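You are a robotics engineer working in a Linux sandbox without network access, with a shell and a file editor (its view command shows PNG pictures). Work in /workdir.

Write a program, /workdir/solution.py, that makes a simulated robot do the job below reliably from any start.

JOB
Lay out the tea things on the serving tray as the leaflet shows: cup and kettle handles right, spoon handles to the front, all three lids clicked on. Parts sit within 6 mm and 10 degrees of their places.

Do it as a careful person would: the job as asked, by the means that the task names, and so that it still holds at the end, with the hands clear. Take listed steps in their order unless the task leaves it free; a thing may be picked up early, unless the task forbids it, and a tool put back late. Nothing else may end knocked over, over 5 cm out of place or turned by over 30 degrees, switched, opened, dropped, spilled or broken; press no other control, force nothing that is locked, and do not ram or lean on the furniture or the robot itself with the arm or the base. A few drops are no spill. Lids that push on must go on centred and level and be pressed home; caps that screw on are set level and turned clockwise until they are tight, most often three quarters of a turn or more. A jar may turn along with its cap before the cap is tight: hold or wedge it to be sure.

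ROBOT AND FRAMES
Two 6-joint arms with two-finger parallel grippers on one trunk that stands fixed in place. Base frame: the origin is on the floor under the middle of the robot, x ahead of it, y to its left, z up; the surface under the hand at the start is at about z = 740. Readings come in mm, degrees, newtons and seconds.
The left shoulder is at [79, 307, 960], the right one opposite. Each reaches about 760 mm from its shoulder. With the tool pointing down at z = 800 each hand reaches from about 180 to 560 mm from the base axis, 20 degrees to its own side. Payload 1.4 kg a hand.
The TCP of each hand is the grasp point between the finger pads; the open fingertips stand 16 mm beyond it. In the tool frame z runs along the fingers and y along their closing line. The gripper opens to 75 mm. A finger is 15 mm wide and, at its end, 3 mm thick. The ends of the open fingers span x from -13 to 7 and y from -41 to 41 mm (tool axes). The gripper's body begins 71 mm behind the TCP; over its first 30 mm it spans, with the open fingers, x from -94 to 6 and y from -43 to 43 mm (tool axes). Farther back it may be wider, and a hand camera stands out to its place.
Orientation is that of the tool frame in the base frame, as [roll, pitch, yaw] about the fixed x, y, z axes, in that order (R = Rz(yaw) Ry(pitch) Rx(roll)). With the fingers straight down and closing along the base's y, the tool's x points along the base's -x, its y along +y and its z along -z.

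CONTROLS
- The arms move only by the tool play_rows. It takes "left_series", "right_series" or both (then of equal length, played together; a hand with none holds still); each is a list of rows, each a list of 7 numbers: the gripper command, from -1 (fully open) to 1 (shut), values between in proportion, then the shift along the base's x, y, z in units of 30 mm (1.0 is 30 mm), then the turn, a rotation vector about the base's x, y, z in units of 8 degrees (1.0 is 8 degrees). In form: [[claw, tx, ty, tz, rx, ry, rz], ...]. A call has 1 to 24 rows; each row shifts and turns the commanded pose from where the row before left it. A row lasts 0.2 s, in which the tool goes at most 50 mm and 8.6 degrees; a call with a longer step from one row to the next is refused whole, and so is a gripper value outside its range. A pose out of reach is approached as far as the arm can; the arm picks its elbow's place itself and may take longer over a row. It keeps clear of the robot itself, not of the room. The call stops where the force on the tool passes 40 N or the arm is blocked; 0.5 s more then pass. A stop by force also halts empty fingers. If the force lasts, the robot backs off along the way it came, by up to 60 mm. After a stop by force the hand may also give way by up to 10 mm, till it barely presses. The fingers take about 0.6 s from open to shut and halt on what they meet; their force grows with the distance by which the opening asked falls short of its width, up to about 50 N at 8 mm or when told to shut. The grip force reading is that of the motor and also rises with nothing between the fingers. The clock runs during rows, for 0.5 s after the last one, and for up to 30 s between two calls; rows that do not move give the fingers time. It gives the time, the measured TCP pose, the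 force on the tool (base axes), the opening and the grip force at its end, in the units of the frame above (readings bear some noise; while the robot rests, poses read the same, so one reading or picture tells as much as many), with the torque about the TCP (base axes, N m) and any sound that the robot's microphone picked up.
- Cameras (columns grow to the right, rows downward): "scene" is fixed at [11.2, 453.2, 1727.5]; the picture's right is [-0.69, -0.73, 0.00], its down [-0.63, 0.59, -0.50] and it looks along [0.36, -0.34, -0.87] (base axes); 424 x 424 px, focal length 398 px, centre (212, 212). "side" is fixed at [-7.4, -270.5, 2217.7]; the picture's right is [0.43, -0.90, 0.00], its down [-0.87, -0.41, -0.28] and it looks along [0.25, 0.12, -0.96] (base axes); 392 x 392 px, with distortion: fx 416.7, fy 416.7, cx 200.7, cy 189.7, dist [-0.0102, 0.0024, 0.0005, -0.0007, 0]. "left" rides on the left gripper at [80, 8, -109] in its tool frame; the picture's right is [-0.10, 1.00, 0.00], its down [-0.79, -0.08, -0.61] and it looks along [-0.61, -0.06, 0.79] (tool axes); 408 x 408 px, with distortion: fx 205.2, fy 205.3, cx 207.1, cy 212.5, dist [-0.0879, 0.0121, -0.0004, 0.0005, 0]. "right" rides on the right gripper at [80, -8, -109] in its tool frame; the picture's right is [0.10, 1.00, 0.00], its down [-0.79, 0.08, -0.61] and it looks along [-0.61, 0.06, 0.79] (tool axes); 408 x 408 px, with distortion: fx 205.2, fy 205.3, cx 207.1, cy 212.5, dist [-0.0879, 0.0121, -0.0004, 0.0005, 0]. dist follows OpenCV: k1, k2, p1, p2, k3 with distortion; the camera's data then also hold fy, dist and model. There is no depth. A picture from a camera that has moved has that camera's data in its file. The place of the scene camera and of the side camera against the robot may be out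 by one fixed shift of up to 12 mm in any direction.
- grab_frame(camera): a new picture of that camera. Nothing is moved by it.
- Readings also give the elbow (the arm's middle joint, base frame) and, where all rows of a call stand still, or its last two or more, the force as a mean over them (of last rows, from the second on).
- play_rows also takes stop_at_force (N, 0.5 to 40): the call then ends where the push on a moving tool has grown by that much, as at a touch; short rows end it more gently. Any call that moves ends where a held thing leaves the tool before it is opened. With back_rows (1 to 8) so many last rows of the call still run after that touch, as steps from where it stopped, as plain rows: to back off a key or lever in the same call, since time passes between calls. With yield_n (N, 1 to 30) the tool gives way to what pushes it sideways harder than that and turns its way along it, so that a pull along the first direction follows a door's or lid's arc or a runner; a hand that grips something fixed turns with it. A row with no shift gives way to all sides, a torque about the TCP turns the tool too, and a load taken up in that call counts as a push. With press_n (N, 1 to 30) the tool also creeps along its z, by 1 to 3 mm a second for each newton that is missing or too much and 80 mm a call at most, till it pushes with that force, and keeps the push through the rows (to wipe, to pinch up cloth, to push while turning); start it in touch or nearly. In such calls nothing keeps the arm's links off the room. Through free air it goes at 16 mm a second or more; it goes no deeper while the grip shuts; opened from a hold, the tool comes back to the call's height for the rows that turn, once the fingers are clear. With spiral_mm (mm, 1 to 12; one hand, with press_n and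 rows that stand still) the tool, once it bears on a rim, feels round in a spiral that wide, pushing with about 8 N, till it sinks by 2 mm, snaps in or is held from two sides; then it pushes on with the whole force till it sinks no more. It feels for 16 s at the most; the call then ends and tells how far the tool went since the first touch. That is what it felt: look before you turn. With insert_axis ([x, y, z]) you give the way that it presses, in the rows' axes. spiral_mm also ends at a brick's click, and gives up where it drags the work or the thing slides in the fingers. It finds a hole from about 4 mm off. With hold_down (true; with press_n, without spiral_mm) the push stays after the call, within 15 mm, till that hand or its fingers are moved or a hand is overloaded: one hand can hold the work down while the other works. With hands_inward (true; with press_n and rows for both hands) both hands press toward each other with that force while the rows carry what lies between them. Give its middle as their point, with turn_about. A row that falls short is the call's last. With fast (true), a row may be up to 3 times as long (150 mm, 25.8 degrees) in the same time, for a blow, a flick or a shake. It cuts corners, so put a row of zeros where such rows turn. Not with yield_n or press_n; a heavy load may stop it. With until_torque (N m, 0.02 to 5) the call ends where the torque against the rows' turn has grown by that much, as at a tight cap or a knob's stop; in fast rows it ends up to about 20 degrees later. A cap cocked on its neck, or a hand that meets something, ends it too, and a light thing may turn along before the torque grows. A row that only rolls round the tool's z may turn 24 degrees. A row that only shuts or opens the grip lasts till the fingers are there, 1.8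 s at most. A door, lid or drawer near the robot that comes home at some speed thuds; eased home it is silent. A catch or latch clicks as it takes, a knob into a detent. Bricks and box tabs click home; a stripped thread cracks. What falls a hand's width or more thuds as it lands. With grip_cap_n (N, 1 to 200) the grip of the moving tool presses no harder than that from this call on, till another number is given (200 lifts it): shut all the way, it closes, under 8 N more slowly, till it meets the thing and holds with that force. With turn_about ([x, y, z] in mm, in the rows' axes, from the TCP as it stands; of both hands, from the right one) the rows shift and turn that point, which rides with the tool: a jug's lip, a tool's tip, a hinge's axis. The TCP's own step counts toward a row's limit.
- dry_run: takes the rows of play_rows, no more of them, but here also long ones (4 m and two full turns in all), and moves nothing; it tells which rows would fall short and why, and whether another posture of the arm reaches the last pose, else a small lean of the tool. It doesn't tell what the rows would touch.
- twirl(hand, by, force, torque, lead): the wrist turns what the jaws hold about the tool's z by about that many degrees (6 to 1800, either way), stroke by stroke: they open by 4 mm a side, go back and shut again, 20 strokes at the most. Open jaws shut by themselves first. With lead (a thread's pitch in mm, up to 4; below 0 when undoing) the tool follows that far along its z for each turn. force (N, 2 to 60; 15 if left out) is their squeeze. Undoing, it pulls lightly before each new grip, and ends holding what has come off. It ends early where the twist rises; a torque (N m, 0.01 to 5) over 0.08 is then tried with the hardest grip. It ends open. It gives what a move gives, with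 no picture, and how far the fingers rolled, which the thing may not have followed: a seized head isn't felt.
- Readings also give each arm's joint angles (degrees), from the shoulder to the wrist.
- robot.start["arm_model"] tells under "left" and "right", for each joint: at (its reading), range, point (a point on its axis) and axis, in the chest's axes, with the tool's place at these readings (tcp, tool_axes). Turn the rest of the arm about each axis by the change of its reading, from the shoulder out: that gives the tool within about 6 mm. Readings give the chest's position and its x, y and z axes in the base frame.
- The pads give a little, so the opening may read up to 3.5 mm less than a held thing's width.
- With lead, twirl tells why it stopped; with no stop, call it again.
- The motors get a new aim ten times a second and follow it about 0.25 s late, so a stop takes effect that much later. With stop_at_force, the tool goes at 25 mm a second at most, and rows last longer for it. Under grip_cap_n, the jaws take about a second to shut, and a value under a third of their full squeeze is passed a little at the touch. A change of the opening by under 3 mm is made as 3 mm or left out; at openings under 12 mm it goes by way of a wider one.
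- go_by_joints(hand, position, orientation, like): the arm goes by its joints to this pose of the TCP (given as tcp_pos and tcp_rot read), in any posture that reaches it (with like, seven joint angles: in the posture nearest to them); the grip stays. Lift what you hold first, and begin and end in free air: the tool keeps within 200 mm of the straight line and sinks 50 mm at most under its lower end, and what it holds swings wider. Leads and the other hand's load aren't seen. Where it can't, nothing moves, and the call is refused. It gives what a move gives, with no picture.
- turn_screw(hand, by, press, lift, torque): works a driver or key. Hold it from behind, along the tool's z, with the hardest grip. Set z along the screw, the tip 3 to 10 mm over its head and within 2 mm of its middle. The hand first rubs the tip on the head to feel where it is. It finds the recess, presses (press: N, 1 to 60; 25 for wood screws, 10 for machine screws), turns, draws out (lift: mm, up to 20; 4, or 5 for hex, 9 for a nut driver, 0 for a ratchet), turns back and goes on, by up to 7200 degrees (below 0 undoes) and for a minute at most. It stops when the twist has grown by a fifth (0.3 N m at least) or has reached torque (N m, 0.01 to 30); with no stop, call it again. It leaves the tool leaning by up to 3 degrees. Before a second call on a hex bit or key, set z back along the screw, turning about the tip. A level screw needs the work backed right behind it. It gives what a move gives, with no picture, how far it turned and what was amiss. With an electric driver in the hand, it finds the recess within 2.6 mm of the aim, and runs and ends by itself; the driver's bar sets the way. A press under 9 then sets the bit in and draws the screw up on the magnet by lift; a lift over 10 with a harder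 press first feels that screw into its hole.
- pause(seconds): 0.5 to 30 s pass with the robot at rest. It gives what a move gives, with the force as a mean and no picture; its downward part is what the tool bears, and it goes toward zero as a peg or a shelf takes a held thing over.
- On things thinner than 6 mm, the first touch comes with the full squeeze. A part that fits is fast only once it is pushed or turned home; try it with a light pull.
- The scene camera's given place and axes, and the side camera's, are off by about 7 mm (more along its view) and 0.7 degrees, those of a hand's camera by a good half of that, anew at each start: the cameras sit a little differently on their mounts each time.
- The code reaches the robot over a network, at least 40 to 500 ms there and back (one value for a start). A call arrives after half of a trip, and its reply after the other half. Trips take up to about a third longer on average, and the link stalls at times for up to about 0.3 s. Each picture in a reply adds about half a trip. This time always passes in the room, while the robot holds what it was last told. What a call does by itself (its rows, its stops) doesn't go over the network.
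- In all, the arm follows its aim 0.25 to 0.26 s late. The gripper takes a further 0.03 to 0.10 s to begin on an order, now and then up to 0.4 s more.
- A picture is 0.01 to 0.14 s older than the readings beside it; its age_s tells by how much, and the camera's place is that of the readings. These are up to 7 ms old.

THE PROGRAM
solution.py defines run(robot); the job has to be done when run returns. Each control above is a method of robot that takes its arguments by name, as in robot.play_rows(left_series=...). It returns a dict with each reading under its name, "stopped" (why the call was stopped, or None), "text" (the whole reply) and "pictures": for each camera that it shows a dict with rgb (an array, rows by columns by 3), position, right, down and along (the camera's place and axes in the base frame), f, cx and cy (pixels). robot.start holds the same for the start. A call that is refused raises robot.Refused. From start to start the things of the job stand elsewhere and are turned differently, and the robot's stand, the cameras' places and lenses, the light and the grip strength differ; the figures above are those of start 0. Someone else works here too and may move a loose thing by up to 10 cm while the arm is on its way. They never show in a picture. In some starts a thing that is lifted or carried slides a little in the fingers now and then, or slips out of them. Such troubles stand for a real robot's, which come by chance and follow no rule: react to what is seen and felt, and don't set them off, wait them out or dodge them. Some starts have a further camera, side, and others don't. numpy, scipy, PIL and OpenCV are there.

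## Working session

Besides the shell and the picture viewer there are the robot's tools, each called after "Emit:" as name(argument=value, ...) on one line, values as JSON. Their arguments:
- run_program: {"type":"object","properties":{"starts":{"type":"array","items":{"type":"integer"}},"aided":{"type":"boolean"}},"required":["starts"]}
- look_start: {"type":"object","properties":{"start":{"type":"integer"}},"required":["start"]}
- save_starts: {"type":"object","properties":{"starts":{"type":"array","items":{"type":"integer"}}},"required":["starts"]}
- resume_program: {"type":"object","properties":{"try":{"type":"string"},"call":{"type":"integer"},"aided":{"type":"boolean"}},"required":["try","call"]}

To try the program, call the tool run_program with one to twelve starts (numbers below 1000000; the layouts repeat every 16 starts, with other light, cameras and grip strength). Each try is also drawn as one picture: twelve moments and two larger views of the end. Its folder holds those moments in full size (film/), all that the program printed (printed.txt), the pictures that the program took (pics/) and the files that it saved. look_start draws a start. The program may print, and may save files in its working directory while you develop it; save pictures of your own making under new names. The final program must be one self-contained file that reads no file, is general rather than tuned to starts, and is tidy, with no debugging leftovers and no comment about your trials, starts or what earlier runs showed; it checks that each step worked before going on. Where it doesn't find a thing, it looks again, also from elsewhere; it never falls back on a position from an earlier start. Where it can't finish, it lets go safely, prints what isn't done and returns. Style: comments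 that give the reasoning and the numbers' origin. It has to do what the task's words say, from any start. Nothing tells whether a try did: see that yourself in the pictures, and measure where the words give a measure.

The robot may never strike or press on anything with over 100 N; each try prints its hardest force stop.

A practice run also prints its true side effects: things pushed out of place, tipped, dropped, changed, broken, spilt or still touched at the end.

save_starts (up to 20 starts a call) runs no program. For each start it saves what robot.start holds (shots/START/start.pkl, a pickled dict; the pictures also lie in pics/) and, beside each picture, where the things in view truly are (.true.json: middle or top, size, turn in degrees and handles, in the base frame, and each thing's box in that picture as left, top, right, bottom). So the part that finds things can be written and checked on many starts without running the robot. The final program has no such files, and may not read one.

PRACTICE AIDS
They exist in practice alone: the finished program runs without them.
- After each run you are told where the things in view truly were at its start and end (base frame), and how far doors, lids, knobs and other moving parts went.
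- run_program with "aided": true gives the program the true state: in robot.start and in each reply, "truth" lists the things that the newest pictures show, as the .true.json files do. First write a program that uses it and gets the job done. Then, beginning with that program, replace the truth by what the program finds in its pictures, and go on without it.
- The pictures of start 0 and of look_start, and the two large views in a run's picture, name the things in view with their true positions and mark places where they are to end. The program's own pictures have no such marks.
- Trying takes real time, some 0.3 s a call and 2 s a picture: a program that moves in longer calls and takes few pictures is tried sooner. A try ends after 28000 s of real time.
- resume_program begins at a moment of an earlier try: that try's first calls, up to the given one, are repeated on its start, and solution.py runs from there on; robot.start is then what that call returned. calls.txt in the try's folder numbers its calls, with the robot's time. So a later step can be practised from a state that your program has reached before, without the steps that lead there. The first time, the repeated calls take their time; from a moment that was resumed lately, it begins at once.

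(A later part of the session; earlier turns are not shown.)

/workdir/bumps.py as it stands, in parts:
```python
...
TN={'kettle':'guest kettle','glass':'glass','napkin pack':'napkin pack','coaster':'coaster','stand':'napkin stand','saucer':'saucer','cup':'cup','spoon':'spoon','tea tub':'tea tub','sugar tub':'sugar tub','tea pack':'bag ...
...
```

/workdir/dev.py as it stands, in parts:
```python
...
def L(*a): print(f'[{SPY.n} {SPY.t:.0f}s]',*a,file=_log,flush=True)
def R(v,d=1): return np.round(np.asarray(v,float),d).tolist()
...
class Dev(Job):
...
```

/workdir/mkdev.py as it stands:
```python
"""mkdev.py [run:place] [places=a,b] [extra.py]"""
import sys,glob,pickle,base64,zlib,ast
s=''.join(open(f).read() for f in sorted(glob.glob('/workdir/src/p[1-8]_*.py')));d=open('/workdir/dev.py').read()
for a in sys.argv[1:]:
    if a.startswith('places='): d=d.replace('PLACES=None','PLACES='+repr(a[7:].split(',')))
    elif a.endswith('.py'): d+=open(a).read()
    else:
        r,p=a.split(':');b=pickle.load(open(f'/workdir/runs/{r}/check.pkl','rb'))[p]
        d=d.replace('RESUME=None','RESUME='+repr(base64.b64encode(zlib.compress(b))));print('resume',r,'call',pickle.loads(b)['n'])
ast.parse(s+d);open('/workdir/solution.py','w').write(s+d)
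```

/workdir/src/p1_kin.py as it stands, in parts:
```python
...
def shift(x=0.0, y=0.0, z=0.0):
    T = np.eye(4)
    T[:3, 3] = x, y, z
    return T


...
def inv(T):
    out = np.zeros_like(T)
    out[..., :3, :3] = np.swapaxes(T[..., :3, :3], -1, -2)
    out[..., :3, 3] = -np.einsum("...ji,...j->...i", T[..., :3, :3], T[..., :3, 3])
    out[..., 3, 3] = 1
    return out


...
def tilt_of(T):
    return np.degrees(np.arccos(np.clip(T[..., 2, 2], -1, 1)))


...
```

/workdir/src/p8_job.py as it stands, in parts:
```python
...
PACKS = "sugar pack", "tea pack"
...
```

```bash
cd /workdir; cat t91.txt; for s in 1000 1009 1004 999 984 988; do echo "== $s"; grep -E "FORCED|take|stands|blocked|RECOVER|LOOK FOR| = |CHECK|!!|high" runs/048_start$s/log.txt | cut -c1-130; done
```

```text
045_start122 25 checked
045_start123 31 checked
045_start124 25 checked
045_start125 32 checked
045_start126 26 checked
045_start127 29 checked
045_start128 25 checked
045_start129 29 checked
045_start131 28 checked
045_start132 34 checked
== 1000
[5 8s]    TEXT taken
[83 161s]   take stand at [725.0, -571.0, 740.0] right tilt 60 at [717, -568, 779] open 75 skew True
[108 225s]    high -1.3
[113 233s]    stands [6.8, -0.7, 3.2, -0.4, -2.9, 0.4]
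[113 233s]   take stand at [422.0, 136.0, 749.0] left tilt -17 at [422, 138, 794] open 54 skew False
[130 262s]    high -4.4
[135 271s]    stands [-2.8, -1.3, 0.7, 0.1, -2.4, -0.0]
[135 271s]  = stand TRUE [-0.7, 0.8] yaw -1.0 z [6.0, 62.0] tilt 0
[135 271s]   take tea tub at [590.0, -428.0, 740.0] right tilt 28 at [587, -389, 783] open 21 skew False
[152 302s]    high 0.6
[157 309s]    stands [-0.3, -0.3, 0.2, -0.2, -0.6, 0.4]
[157 309s]  = tea TRUE [0.8, 1.7] yaw 0.0 z [6.0, 46.0] tilt 0
[157 309s]   take sugar tub at [488.0, -356.0, 739.0] right tilt 15 at [485, -352, 777] open 74 skew False
[173 336s]    high 0.7
[178 343s]    stands [-1.7, 0.3, 0.5, -0.1, 0.5, -0.0]
[178 343s]  = sugar TRUE [0.8, 1.7] yaw -1.0 z [6.0, 46.0] tilt 0
[178 343s]   take sugar pack at [556.0, -254.0, 739.0] right tilt 15 at [552, -252, 779] open 62 skew False
[193 367s]    FORCED (0, -10)
[200 376s]    high -0.6
[205 383s]    stands [-1.8, -2.0, 0.5, -0.1, -0.2, 2.2]
[205 383s]  = sugar pack TRUE [2.8, 3.7] yaw 2.0 z [10.0, 43.0] tilt 0
[205 383s]   take tea pack at [675.0, -349.0, 740.0] right tilt 38 at [667, -348, 779] open 62 skew False
[219 408s]    FORCED (0, 8)
[228 419s]    high 11.2
[239 436s]    high 0.1
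[244 442s]    stands [0.7, -1.5, 0.3, 0.4, 0.3, 0.0]
[244 442s]  = tea pack TRUE [0.8, 0.7] yaw -1.0 z [10.0, 43.0] tilt 0
== 1009
[5 9s]    TEXT taken
[83 151s]   take stand at [739.0, -390.0, 740.0] right tilt 52 at [731, -389, 780] open 75 skew True
[104 208s]    high -0.3
[109 215s]    stands [5.7, 0.8, 3.3, -0.1, -2.6, 0.3]
[109 215s]   take stand at [412.0, 182.0, 749.0] left tilt -17 at [412, 184, 794] open 54 skew False
[127 248s]    high -2.8
[132 256s]    stands [2.8, 1.2, 0.2, -0.2, -1.1, -0.3]
[132 256s]  = stand TRUE [2.6, 4.2] yaw -1.0 z [6.0, 62.0] tilt 0
[132 256s]   take tea tub at [606.0, -290.0, 739.0] right tilt 28 at [600, -292, 777] open 74 skew False
[157 295s]    high 1.5
[162 301s]    stands [-1.4, -1.5, 0.6, -0.4, -0.2, 0.2]
[162 301s]  = tea TRUE [-0.5, 1.4] yaw 0.0 z [6.0, 46.0] tilt 0
[162 301s]   take sugar tub at [473.0, -300.0, 739.0] right tilt 15 at [468, -300, 777] open 74 skew False
[180 330s]    high 0.2
[185 336s]    stands [-2.0, -1.4, 0.7, -0.2, 0.6, 0.7]
[185 336s]  = sugar TRUE [-0.2, -0.2] yaw 0.0 z [6.0, 46.0] tilt 0
[185 336s]   take sugar pack at [742.0, -197.0, 740.0] right tilt 46 at [710, -193, 778] open 62 skew False
[203 368s]    FORCED (5, 8)
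[215 382s]    high 14.2
[226 397s]    high 0.3
[231 404s]    stands [0.2, 1.5, -0.1, -1.0, 0.6, -0.1]
[231 404s]  = sugar pack TRUE [-0.1, -1.2] yaw 0.0 z [10.0, 43.0] tilt 0
[231 404s]   take tea pack at [612.0, -173.0, 740.0] right tilt 38 at [607, -179, 779] open 75 skew False
[247 428s]    FORCED (0, -8)
[254 436s]    high 13.5
[265 451s]    high -0.3
[270 458s]    stands [-3.0, -2.8, 0.7, -0.2, -0.1, 0.1]
[270 458s]  = tea pack TRUE [3.2, 5.6] yaw 0.0 z [10.0, 43.0] tilt 0
== 1004
[5 10s]    TEXT taken
[83 187s]   take stand at [712.0, -459.0, 741.0] right tilt 57 at [704, -461, 780] open 75 skew True
[103 247s]    high -2.8
[106 252s]   take stand at [441.0, 2.0, 746.0] left tilt 15 at [422, 1, 793] open 54 skew False
[126 292s]    high -2.7
[131 301s]    stands [-1.8, -2.4, 1.6, -0.5, -0.2, -0.8]
[131 301s]  = stand TRUE [0.5, 0.8] yaw -2.0 z [6.0, 62.0] tilt 0
[131 301s]   take tea tub at [549.0, -211.0, 740.0] right tilt 28 at [543, -213, 778] open 74 skew False
[150 341s]    high 0.4
[153 345s]   take tea tub at [362.0, 111.0, 746.0] left tilt 15 at [362, 116, 784] open 74 skew False
[171 382s]    high 1.2
[176 390s]    stands [1.1, -0.8, 0.8, -0.0, 0.1, -0.3]
[176 390s]  = tea TRUE [2.6, 0.7] yaw -1.0 z [6.0, 46.0] tilt 0
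[176 390s]   take sugar tub at [568.0, -304.0, 740.0] right tilt 28 at [546, -305, 781] open 74 skew False
[195 428s]    high 0.5
[200 437s]    stands [-1.8, 0.2, 0.8, -0.3, -0.2, 0.0]
[200 437s]  = sugar TRUE [0.1, 1.8] yaw 0.0 z [6.0, 46.0] tilt 0
[200 437s]   take sugar pack at [671.0, -232.0, 740.0] right tilt 46 at [664, -229, 778] open 62 skew False
[214 464s]    FORCED (-7, 0)
[224 479s]    high -0.4
[229 487s]    stands [-4.6, 1.2, 0.5, 0.0, 0.9, -1.8]
[229 487s]  = sugar pack TRUE [4.0, 0.4] yaw -2.0 z [10.0, 43.0] tilt 0
[229 487s]   take tea pack at [783.0, -226.0, 740.0] right tilt 60 at [758, -246, 776] open 75 skew True
[243 518s]    FORCED (0, 10)
[251 531s]    high 3.6
[256 539s]    stands [-1.7, 2.2, -0.4, 0.1, 0.1, -0.2]
[256 539s]  = tea pack TRUE [1.6, 0.8] yaw -1.0 z [10.0, 43.0] tilt 0
== 999
[5 9s]    TEXT taken
[83 173s]   take stand at [744.0, -440.0, 740.0] right tilt 57 at [732, -431, 781] open 74 skew True
[106 235s]    high -2.6
[111 244s]    stands [0.8, -1.6, 0.3, -0.0, 1.8, -0.6]
[111 244s]  = stand TRUE [1.8, -1.9] yaw 0.0 z [6.0, 62.0] tilt 0
[111 244s]   take tea tub at [530.0, -278.0, 739.0] right tilt 28 at [524, -277, 777] open 74 skew False
[134 281s]    high 0.7
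[139 288s]    stands [-1.4, -1.8, 0.4, -0.1, -0.1, 0.2]
[139 288s]  = tea TRUE [-0.7, -1.4] yaw 1.0 z [6.0, 46.0] tilt 0
[139 288s]   take sugar tub at [808.0, -215.0, 740.0] right tilt 62 at [772, -222, 781] open 74 skew False
[159 325s]    high 0.5
[162 329s]   take sugar tub at [362.0, 187.0, 747.0] left tilt 15 at [362, 192, 785] open 74 skew False
[189 375s]    high 3.6
[194 382s]    stands [-0.0, 4.5, 3.0, 2.6, -0.0, 0.4]
[194 382s]   take sugar tub at [449.0, 17.0, 749.0] left tilt 18 at [443, 17, 787] open 74 skew False
[210 409s]    high 0.4
[215 417s]    stands [0.1, -1.9, 1.0, -0.3, 0.1, -0.5]
[215 417s]  = sugar TRUE [0.3, -0.1] yaw 0.0 z [6.0, 46.0] tilt 0
[215 417s]   take sugar pack at [579.0, -157.0, 740.0] right tilt 38 at [578, -164, 779] open 62 skew False
[230 446s]    FORCED (0, -8)
[238 457s]    high 7.6
[250 476s]    high 1.1
[255 483s]    stands [0.6, -0.2, -0.4, 0.8, -0.3, -0.6]
[255 483s]  = sugar pack TRUE [0.3, -1.1] yaw -1.0 z [10.0, 43.0] tilt 0
[255 483s]   take tea pack at [692.0, -185.0, 740.0] right tilt 46 at [684, -185, 778] open 62 skew False
[271 511s]    FORCED (0, -10)
[278 520s]    high 13.3
[285 532s]    high -1.6
[290 539s]    stands [0.5, 0.5, 0.3, 0.2, 0.0, 0.3]
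[290 539s]  = tea pack TRUE [-1.7, 0.6] yaw 1.0 z [10.0, 43.0] tilt 0
== 984
[5 8s]    TEXT taken
[83 163s]   take stand at [727.0, -572.0, 740.0] right tilt 60 at [719, -570, 778] open 75 skew True
[105 222s]    high -2.4
[108 227s]   take stand at [396.0, -153.0, 746.0] right tilt 28 at [385, -171, 793] open 54 skew False
[131 261s]    high -1.2
[136 269s]    stands [2.8, 3.1, 0.2, 0.4, 1.4, 1.0]
[136 269s]   take stand at [426.0, 140.0, 746.0] left tilt -19 at [426, 138, 791] open 54 skew False
[157 307s]    high -3.9
[162 315s]    stands [0.4, -2.7, 2.1, -1.0, -0.1, -0.1]
[162 315s]  = stand TRUE [1.8, -0.9] yaw 0.0 z [6.0, 62.0] tilt 0
[162 315s]   take tea tub at [591.0, -428.0, 740.0] right tilt 28 at [588, -389, 784] open 21 skew False
[187 356s]    high -0.2
[192 363s]    stands [-0.4, -0.0, 0.6, -0.2, -0.9, 0.8]
[192 363s]  = tea TRUE [-0.7, 0.6] yaw 1.0 z [6.0, 46.0] tilt 0
[192 363s]   take sugar tub at [489.0, -356.0, 740.0] right tilt 15 at [485, -352, 778] open 74 skew False
[214 397s]    high 0.4
[219 404s]    stands [-0.7, 1.5, 0.7, -0.1, 0.8, 0.2]
[219 404s]  = sugar TRUE [0.2, 2.9] yaw 0.0 z [6.0, 46.0] tilt 0
[219 404s]   take sugar pack at [557.0, -256.0, 740.0] right tilt 15 at [552, -253, 780] open 62 skew False
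[233 426s]    FORCED (7, 0)
[239 435s]    high 10.1
[246 446s]    high -0.4
[251 453s]    stands [1.7, 2.0, 0.2, -0.4, 1.2, 0.3]
[251 453s]  = sugar pack TRUE [-2.7, -0.1] yaw 0.0 z [10.0, 43.0] tilt 0
[251 453s]   take tea pack at [675.0, -350.0, 741.0] right tilt 38 at [668, -349, 780] open 62 skew False
[268 481s]    FORCED (5, 8)
[275 490s]    high 14.9
[284 503s]    high -0.7
[289 510s]    stands [-1.3, -0.9, 1.0, 0.2, 0.9, 0.1]
[289 510s]  = tea pack TRUE [-1.7, 0.6] yaw 0.0 z [10.0, 43.0] tilt 0
== 988
[5 8s]    TEXT taken
[83 152s]   take stand at [710.0, -458.0, 740.0] right tilt 57 at [702, -460, 780] open 75 skew True
[106 206s]    high -3.0
[109 210s]   take stand at [442.0, -1.0, 746.0] left tilt -20 at [442, -1, 791] open 54 skew False
[133 247s]    high -3.9
[138 255s]    stands [-1.8, -1.8, 0.3, -0.9, 0.4, -0.3]
[138 255s]  = stand TRUE [1.5, 0.7] yaw -1.0 z [6.0, 62.0] tilt 0
[138 255s]   take tea tub at [548.0, -210.0, 739.0] right tilt 28 at [542, -211, 776] open 74 skew False
[160 290s]    high 0.6
[163 294s]   take tea tub at [363.0, 111.0, 746.0] left tilt 15 at [363, 116, 784] open 74 skew False
[186 330s]    high 4.9
[193 340s]    high 1.3
[198 346s]    stands [0.1, 0.8, 0.6, -0.0, 0.7, -0.5]
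[198 346s]  = tea TRUE [1.8, 2.8] yaw -1.0 z [6.0, 46.0] tilt 0
[198 346s]   take sugar tub at [567.0, -302.0, 740.0] right tilt 28 at [545, -304, 781] open 74 skew False
[220 380s]    high 0.6
[225 387s]    stands [-1.7, 1.0, 0.6, -0.3, -0.0, 0.1]
[225 387s]  = sugar TRUE [0.2, 2.8] yaw 0.0 z [6.0, 46.0] tilt 0
[225 387s]   take sugar pack at [669.0, -232.0, 740.0] right tilt 46 at [662, -229, 778] open 62 skew False
[244 414s]    FORCED (0, 8)
[253 424s]    high 0.3
[258 431s]    stands [-0.7, 4.3, 0.2, -0.5, 0.4, -1.9]
[258 431s]  = sugar pack TRUE [1.5, -3.4] yaw -2.0 z [10.0, 43.0] tilt 0
[258 431s]   take tea pack at [780.0, -226.0, 740.0] right tilt 60 at [755, -246, 776] open 75 skew True
[274 459s]    FORCED (-7, 0)
[281 468s]    high -3.6
[286 475s]    stands [-3.1, 0.3, 0.1, 0.8, -0.2, 2.4]
[286 475s]  = tea pack TRUE [-1.3, 2.1] yaw 1.0 z [10.0, 43.0] tilt 0
```

```bash
cd /workdir && cat > x_lodge.py <<'EOF'

_lower=Dev.lower;FORCED={}
def lower(s,move,view,host,aim,rise,drop):
    if move.place in PACKS and drop and move.place not in FORCED:
        k=int(abs(s.robot.start['left_tcp_pos'][0])*10)+(move.place=='tea pack')*3
        off=FORCED[move.place]=[(0,9),(0,-9),(8,0),(-9,0),(0,-12),(5,8),(0,12)][k%7];L('   FORCED',off)
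        r=_lower(s,move,view,host,shift(*off)@aim,rise,drop);return shift(*-r[0][:3,:2]@np.array(off)*0)@r[0]@shift(*-inv(aim)[:2,:2]@off),0
    return _lower(s,move,view,host,aim,rise,drop)
Dev.lower=lower
_insp=Dev.inspect
def inspect(s,arm,thing,closely):
    _insp(s,arm,thing,closely)
    if 'pack' in thing.kind.name: L('   PACK',[(t['name'],t['centre'],t.get('tilt'),t['yaw']) for t in SPY.last if TN[thing.kind.name] in t['name']],R(thing.middle,0),round(float(tilt_of(thing.pose))))
Dev.inspect=inspect
EOF
python3 mkdev.py "places=tea,sugar,sugar pack,tea pack" x_lodge.py
```

```text
(no output)
```

Emit:
run_program(starts=[1009,999,984,988,1002,1003], aided=true)

```text
start 1009: the program ran to its end; ended at 682 s after 395 calls; force stops 0; side effects: none; picture: runs/049_start1009/film.png
truly, at the start (base frame, mm): serving tray middle [314.0, 40.0, 749.0], turned -94.0 degrees; small guest kettle middle [431.0, 469.0, 810.0], turned -85.0 degrees; small fluted glass middle [256.0, 509.0, 790.0], turned -85.0 degrees; banded napkin pack middle [282.0, 401.0, 777.0], turned 5.0 degrees; rimmed cork coaster middle [372.0, -513.0, 746.0], turned -16.0 degrees; round napkin stand middle [743.0, -384.0, 768.0], turned 135.0 degrees; blue-rimmed saucer middle [213.0, -304.0, 748.0], turned -82.0 degrees; blue-banded cup middle [356.0, -265.0, 771.0], turned -160.0 degrees; black-handled spoon middle [530.0, -42.0, 745.0], turned 6.0 degrees; blue-rimmed saucer middle [208.0, -453.0, 748.0], turned -85.0 degrees; blue-banded cup middle [370.0, -371.0, 771.0], turned 170.0 degrees; black-handled spoon middle [587.0, -33.0, 745.0], turned -3.0 degrees; pink tea tub middle [611.0, -286.0, 760.0], turned 111.0 degrees; tea bag pack middle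 [615.0, -168.0, 757.0], turned -132.0 degrees; pink sugar tub middle [478.0, -295.0, 760.0], turned -91.0 degrees; sugar sachet pack middle [745.0, -191.0, 757.0], turned 84.0 degrees
truly, at the end (base frame, mm): serving tray middle [314.0, 41.0, 749.0], turned -94.0 degrees; small guest kettle middle [431.0, 469.0, 810.0], turned -85.0 degrees; small fluted glass middle [256.0, 509.0, 790.0], turned -85.0 degrees; banded napkin pack middle [282.0, 401.0, 777.0], turned 5.0 degrees; rimmed cork coaster middle [372.0, -513.0, 746.0], turned -16.0 degrees; round napkin stand middle [743.0, -384.0, 768.0], turned 135.0 degrees; blue-rimmed saucer middle [213.0, -304.0, 748.0], turned -82.0 degrees; blue-banded cup middle [356.0, -265.0, 771.0], turned -160.0 degrees; black-handled spoon middle [530.0, -42.0, 745.0], turned 6.0 degrees; blue-rimmed saucer middle [208.0, -453.0, 748.0], turned -85.0 degrees; blue-banded cup middle [370.0, -371.0, 771.0], turned 170.0 degrees; black-handled spoon middle [587.0, -33.0, 745.0], turned -3.0 degrees; pink tea tub middle [409.0, 100.0, 766.0], turned 86.0 degrees; tea bag pack middle [407.0, 99.0, 767.0], turned 85.0 degrees; pink sugar tub middle [402.0, 21.0, 766.0], turned -95.0 degrees; sugar sachet pack middle [401.0, 21.0, 767.0], turned 86.0 degrees
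The tea pack needs another go: the jaws missed it
The tea pack needs another go: the jaws missed it
The tea pack needs another go: the jaws missed it
The tea pack needs another go: the jaws missed it
The tea pack needs another go: the jaws missed it
The tea pack needs another go: the jaws missed it
undone [('stand', None), ('kettle', None), ('napkins', None), ('sugar lid', None), ('tea lid', None), ('kettle lid', None), ('right saucer', None), ('left saucer', None), ('coaster', None), ('sweet', None), ('left spoon', None), ('right spoon', None), ('glass', None), ('left cup', None), ('right cup', None)]
cpu 54

start 999: the program ran to its end; ended at 1234 s after 653 calls; force stops 0; side effects: none; picture: runs/049_start999/film.png
truly, at the start (base frame, mm): serving tray middle [359.0, 32.0, 749.0], turned -91.0 degrees; small guest kettle middle [465.0, 423.0, 810.0], turned -93.0 degrees; small fluted glass middle [298.0, 489.0, 790.0], turned -93.0 degrees; banded napkin pack middle [307.0, 378.0, 777.0], turned -3.0 degrees; rimmed cork coaster middle [407.0, -479.0, 746.0], turned -89.0 degrees; round napkin stand middle [746.0, -439.0, 768.0], turned 134.0 degrees; blue-rimmed saucer middle [266.0, -296.0, 748.0], turned -79.0 degrees; blue-banded cup middle [401.0, -243.0, 771.0], turned 179.0 degrees; black-handled spoon middle [564.0, -33.0, 745.0], turned -22.0 degrees; blue-rimmed saucer middle [287.0, -493.0, 748.0], turned 88.0 degrees; blue-banded cup middle [405.0, -369.0, 771.0], turned 174.0 degrees; black-handled spoon middle [639.0, -25.0, 745.0], turned 4.0 degrees; pink tea tub middle [532.0, -277.0, 760.0], turned -95.0 degrees; tea bag pack middle [693.0, -184.0, 757.0], turned -91.0 degrees; pink sugar tub middle [810.0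, -211.0, 760.0], turned -76.0 degrees; sugar sachet pack middle [581.0, -157.0, 757.0], turned -13.0 degrees
truly, at the end (base frame, mm): serving tray middle [359.0, 29.0, 749.0], turned -91.0 degrees; small guest kettle middle [465.0, 423.0, 810.0], turned -93.0 degrees; small fluted glass middle [298.0, 489.0, 790.0], turned -93.0 degrees; banded napkin pack middle [307.0, 378.0, 777.0], turned -3.0 degrees; rimmed cork coaster middle [407.0, -479.0, 746.0], turned -89.0 degrees; round napkin stand middle [746.0, -439.0, 768.0], turned 134.0 degrees; blue-rimmed saucer middle [266.0, -296.0, 748.0], turned -79.0 degrees; blue-banded cup middle [401.0, -243.0, 771.0], turned 179.0 degrees; black-handled spoon middle [564.0, -33.0, 745.0], turned -22.0 degrees; blue-rimmed saucer middle [287.0, -493.0, 748.0], turned 88.0 degrees; blue-banded cup middle [405.0, -369.0, 771.0], turned 174.0 degrees; black-handled spoon middle [639.0, -25.0, 745.0], turned 4.0 degrees; pink tea tub middle [450.0, 90.0, 766.0], turned -91.0 degrees; tea bag pack middle [453.0, 88.0, 767.0], turned -90.0 degrees; pink sugar tub middle [445.0, 16.0, 766.0], turned 89.0 degrees; sugar sachet pack middle [445.0, 18.0, 767.0], turned -92.0 degrees
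The tea pack needs another go: the jaws missed it
The tea pack needs another go: the jaws missed it
The tea pack needs another go: the jaws missed it
The tea pack needs another go: the jaws missed it
The tea pack needs another go: the jaws missed it
The tea pack needs another go: the jaws missed it
The tea pack needs another go: the jaws missed it
The tea pack needs another go: the jaws missed it
The tea pack needs another go: the jaws missed it
The tea pack needs another go: it isn't there
crash
undone [('stand', None), ('kettle', None), ('tea pack', None), ('napkins', None), ('sugar lid', None), ('tea lid', None), ('kettle lid', None), ('right saucer', None), ('left saucer', None), ('coaster', None), ('sweet', None), ('left spoon', None), ('right spoon', None), ('glass', None), ('left cup', None), ('right cup', None)]
cpu 73

start 984: the program ran to its end; ended at 425 s after 246 calls; force stops 0; side effects: none; picture: runs/049_start984/film.png
truly, at the start (base frame, mm): serving tray middle [334.0, -10.0, 749.0], turned -91.0 degrees; small guest kettle middle [421.0, 396.0, 810.0], turned -86.0 degrees; small fluted glass middle [248.0, 439.0, 790.0], turned -86.0 degrees; banded napkin pack middle [271.0, 331.0, 777.0], turned 4.0 degrees; rimmed cork coaster middle [367.0, -569.0, 746.0], turned 38.0 degrees; round napkin stand middle [730.0, -564.0, 768.0], turned 22.0 degrees; blue-rimmed saucer middle [203.0, -326.0, 748.0], turned -85.0 degrees; blue-banded cup middle [354.0, -316.0, 771.0], turned -150.0 degrees; black-handled spoon middle [542.0, -91.0, 745.0], turned 3.0 degrees; blue-rimmed saucer middle [225.0, -499.0, 748.0], turned -99.0 degrees; blue-banded cup middle [361.0, -417.0, 771.0], turned 157.0 degrees; black-handled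 spoon middle [591.0, -118.0, 745.0], turned 0.0 degrees; pink tea tub middle [595.0, -423.0, 760.0], turned 175.0 degrees; tea bag pack middle [679.0, -344.0, 757.0], turned -97.0 degrees; pink sugar tub middle [493.0, -351.0, 760.0], turned 41.0 degrees; sugar sachet pack middle [559.0, -250.0, 757.0], turned -115.0 degrees
truly, at the end (base frame, mm): serving tray middle [334.0, -10.0, 749.0], turned -91.0 degrees; small guest kettle middle [421.0, 396.0, 810.0], turned -86.0 degrees; small fluted glass middle [248.0, 439.0, 790.0], turned -86.0 degrees; banded napkin pack middle [271.0, 331.0, 777.0], turned 4.0 degrees; rimmed cork coaster middle [367.0, -569.0, 746.0], turned 38.0 degrees; round napkin stand middle [730.0, -564.0, 768.0], turned 22.0 degrees; blue-rimmed saucer middle [203.0, -326.0, 748.0], turned -85.0 degrees; blue-banded cup middle [354.0, -316.0, 771.0], turned -150.0 degrees; black-handled spoon middle [542.0, -91.0, 745.0], turned 3.0 degrees; blue-rimmed saucer middle [225.0, -499.0, 748.0], turned -99.0 degrees; blue-banded cup middle [361.0, -417.0, 771.0], turned 157.0 degrees; black-handled spoon middle [591.0, -118.0, 745.0], turned 0.0 degrees; pink tea tub middle [423.0, 55.0, 766.0], turned -91.0 degrees; tea bag pack middle [425.0, 52.0, 767.0], turned -91.0 degrees; pink sugar tub middle [421.0, -26.0, 766.0], turned 90.0 degrees; sugar sachet pack middle [421.0, -24.0, 767.0], turned -91.0 degrees
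undone [('stand', None), ('kettle', None), ('napkins', None), ('sugar lid', None), ('tea lid', None), ('kettle lid', None), ('right saucer', None), ('left saucer', None), ('coaster', None), ('sweet', None), ('left spoon', None), ('right spoon', None), ('glass', None), ('left cup', None), ('right cup', None)]
cpu 37

start 988: the program ran to its end; ended at 797 s after 488 calls; force stops 0; side effects: none; picture: runs/049_start988/film.png
truly, at the start (base frame, mm): serving tray middle [368.0, 134.0, 749.0], turned -84.0 degrees; small guest kettle middle [506.0, 540.0, 810.0], turned -91.0 degrees; small fluted glass middle [337.0, 599.0, 790.0], turned -91.0 degrees; banded napkin pack middle [350.0, 489.0, 777.0], turned -1.0 degrees; rimmed cork coaster middle [413.0, -428.0, 746.0], turned -101.0 degrees; round napkin stand middle [715.0, -449.0, 768.0], turned -112.0 degrees; blue-rimmed saucer middle [252.0, -233.0, 748.0], turned -95.0 degrees; blue-banded cup middle [414.0, -212.0, 771.0], turned -157.0 degrees; black-handled spoon middle [586.0, 108.0, 745.0], turned -7.0 degrees; blue-rimmed saucer middle [271.0, -477.0, 748.0], turned 98.0 degrees; blue-banded cup middle [419.0, -321.0, 771.0], turned 32.0 degrees; black-handled spoon middle [584.0, -41.0, 745.0], turned -12.0 degrees; pink tea tub middle [553.0, -204.0, 760.0], turned -76.0 degrees; tea bag pack middle [784.0, -217.0, 757.0], turned -45.0 degrees; pink sugar tub middle [572.0, -296.0, 760.0], turned -86.0 degrees; sugar sachet pack middle [673.0, -224.0, 757.0], turned 62.0 degrees
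truly, at the end (base frame, mm): serving tray middle [368.0, 134.0, 749.0], turned -84.0 degrees; small guest kettle middle [506.0, 540.0, 810.0], turned -91.0 degrees; small fluted glass middle [337.0, 599.0, 790.0], turned -91.0 degrees; banded napkin pack middle [350.0, 489.0, 777.0], turned -1.0 degrees; rimmed cork coaster middle [413.0, -428.0, 746.0], turned -101.0 degrees; round napkin stand middle [715.0, -449.0, 768.0], turned -112.0 degrees; blue-rimmed saucer middle [252.0, -233.0, 748.0], turned -95.0 degrees; blue-banded cup middle [414.0, -212.0, 771.0], turned -157.0 degrees; black-handled spoon middle [586.0, 108.0, 745.0], turned -7.0 degrees; blue-rimmed saucer middle [271.0, -477.0, 748.0], turned 98.0 degrees; blue-banded cup middle [419.0, -321.0, 771.0], turned 32.0 degrees; black-handled spoon middle [584.0, -41.0, 745.0], turned -12.0 degrees; pink tea tub middle [450.0, 205.0, 766.0], turned 97.0 degrees; tea bag pack middle [454.0, 202.0, 770.0], turned 132.0 degrees; pink sugar tub middle [458.0, 130.0, 766.0], turned -85.0 degrees; sugar sachet pack middle [461.0, 129.0, 767.0], turned 96.0 degrees
crash
undone [('stand', None), ('kettle', None), ('tea pack', None), ('napkins', None), ('sugar lid', None), ('tea lid', None), ('kettle lid', None), ('right saucer', None), ('left saucer', None), ('coaster', None), ('sweet', None), ('left spoon', None), ('right spoon', None), ('glass', None), ('left cup', None), ('right cup', None)]
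cpu 64

start 1002: the program ran to its end; ended at 455 s after 224 calls; force stops 0; side effects: none; picture: runs/049_start1002/film.png
truly, at the start (base frame, mm): serving tray middle [311.0, -6.0, 749.0], turned -85.0 degrees; small guest kettle middle [509.0, 419.0, 810.0], turned -92.0 degrees; small fluted glass middle [341.0, 482.0, 790.0], turned -92.0 degrees; banded napkin pack middle [352.0, 372.0, 777.0], turned -2.0 degrees; rimmed cork coaster middle [370.0, -595.0, 746.0], turned -124.0 degrees; round napkin stand middle [704.0, -554.0, 768.0], turned -10.0 degrees; blue-rimmed saucer middle [221.0, -330.0, 748.0], turned -84.0 degrees; blue-banded cup middle [354.0, -316.0, 771.0], turned -150.0 degrees; black-handled spoon middle [523.0, -128.0, 745.0], turned -11.0 degrees; blue-rimmed saucer middle [220.0, -531.0, 748.0], turned -108.0 degrees; blue-banded cup middle [359.0, -454.0, 771.0], turned 162.0 degrees; black-handled spoon middle [592.0, -53.0, 745.0], turned 8.0 degrees; pink tea tub middle [553.0, -237.0, 760.0], turned 98.0 degrees; tea bag pack middle [525.0, -359.0, 757.0], turned 84.0 degrees; pink sugar tub middle [738.0, -266.0, 760.0], turned -105.0 degrees; sugar sachet pack middle [708.0, -426.0, 757.0], turned 18.0 degrees
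truly, at the end (base frame, mm): serving tray middle [311.0, -6.0, 749.0], turned -85.0 degrees; small guest kettle middle [509.0, 419.0, 810.0], turned -92.0 degrees; small fluted glass middle [341.0, 482.0, 790.0], turned -92.0 degrees; banded napkin pack middle [352.0, 372.0, 777.0], turned -2.0 degrees; rimmed cork coaster middle [370.0, -595.0, 746.0], turned -124.0 degrees; round napkin stand middle [704.0, -554.0, 768.0], turned -10.0 degrees; blue-rimmed saucer middle [221.0, -330.0, 748.0], turned -84.0 degrees; blue-banded cup middle [354.0, -316.0, 771.0], turned -150.0 degrees; black-handled spoon middle [523.0, -128.0, 745.0], turned -11.0 degrees; blue-rimmed saucer middle [220.0, -531.0, 748.0], turned -108.0 degrees; blue-banded cup middle [359.0, -454.0, 771.0], turned 162.0 degrees; black-handled spoon middle [592.0, -53.0, 745.0], turned 8.0 degrees; pink tea tub middle [392.0, 65.0, 766.0], turned 95.0 degrees; tea bag pack middle [392.0, 63.0, 767.0], turned 94.0 degrees; pink sugar tub middle [401.0, -11.0, 766.0], turned -86.0 degrees; sugar sachet pack middle [402.0, -9.0, 767.0], turned 93.0 degrees
undone [('stand', None), ('kettle', None), ('napkins', None), ('sugar lid', None), ('tea lid', None), ('kettle lid', None), ('right saucer', None), ('left saucer', None), ('coaster', None), ('sweet', None), ('left spoon', None), ('right spoon', None), ('glass', None), ('left cup', None), ('right cup', None)]
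cpu 39

start 1003: the program ran to its end; ended at 318 s after 187 calls; force stops 0; side effects: none; picture: runs/049_start1003/film.png
truly, at the start (base frame, mm): serving tray middle [337.0, 42.0, 749.0], turned -91.0 degrees; small guest kettle middle [439.0, 421.0, 810.0], turned -97.0 degrees; small fluted glass middle [277.0, 498.0, 790.0], turned -97.0 degrees; banded napkin pack middle [279.0, 387.0, 777.0], turned -7.0 degrees; rimmed cork coaster middle [360.0, -490.0, 746.0], turned -163.0 degrees; round napkin stand middle [653.0, -511.0, 768.0], turned 54.0 degrees; blue-rimmed saucer middle [221.0, -262.0, 748.0], turned -99.0 degrees; blue-banded cup middle [353.0, -235.0, 771.0], turned -9.0 degrees; black-handled spoon middle [529.0, 19.0, 745.0], turned 0.0 degrees; blue-rimmed saucer middle [204.0, -420.0, 748.0], turned -97.0 degrees; blue-banded cup middle [361.0, -361.0, 771.0], turned 160.0 degrees; black-handled spoon middle [567.0, -110.0, 745.0], turned 0.0 degrees; pink tea tub middle [701.0, -368.0, 760.0], turned 176.0 degrees; tea bag pack middle [444.0, -235.0, 757.0], turned 175.0 degrees; pink sugar tub middle [539.0, -321.0, 760.0], turned 34.0 degrees; sugar sachet pack middle [685.0, -258.0, 757.0], turned 123.0 degrees
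truly, at the end (base frame, mm): serving tray middle [337.0, 42.0, 749.0], turned -91.0 degrees; small guest kettle middle [439.0, 421.0, 810.0], turned -97.0 degrees; small fluted glass middle [277.0, 498.0, 790.0], turned -97.0 degrees; banded napkin pack middle [279.0, 387.0, 777.0], turned -7.0 degrees; rimmed cork coaster middle [360.0, -490.0, 746.0], turned -163.0 degrees; round napkin stand middle [653.0, -511.0, 768.0], turned 54.0 degrees; blue-rimmed saucer middle [221.0, -262.0, 748.0], turned -99.0 degrees; blue-banded cup middle [353.0, -235.0, 771.0], turned -9.0 degrees; black-handled spoon middle [529.0, 19.0, 745.0], turned 0.0 degrees; blue-rimmed saucer middle [204.0, -420.0, 748.0], turned -97.0 degrees; blue-banded cup middle [361.0, -361.0, 771.0], turned 160.0 degrees; black-handled spoon middle [567.0, -110.0, 745.0], turned 0.0 degrees; pink tea tub middle [428.0, 102.0, 766.0], turned -91.0 degrees; tea bag pack middle [429.0, 102.0, 767.0], turned 89.0 degrees; pink sugar tub middle [424.0, 27.0, 766.0], turned 89.0 degrees; sugar sachet pack middle [426.0, 28.0, 767.0], turned 89.0 degrees
undone [('stand', None), ('kettle', None), ('napkins', None), ('sugar lid', None), ('tea lid', None), ('kettle lid', None), ('right saucer', None), ('left saucer', None), ('coaster', None), ('sweet', None), ('left spoon', None), ('right spoon', None), ('glass', None), ('left cup', None), ('right cup', None)]
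cpu 36
```

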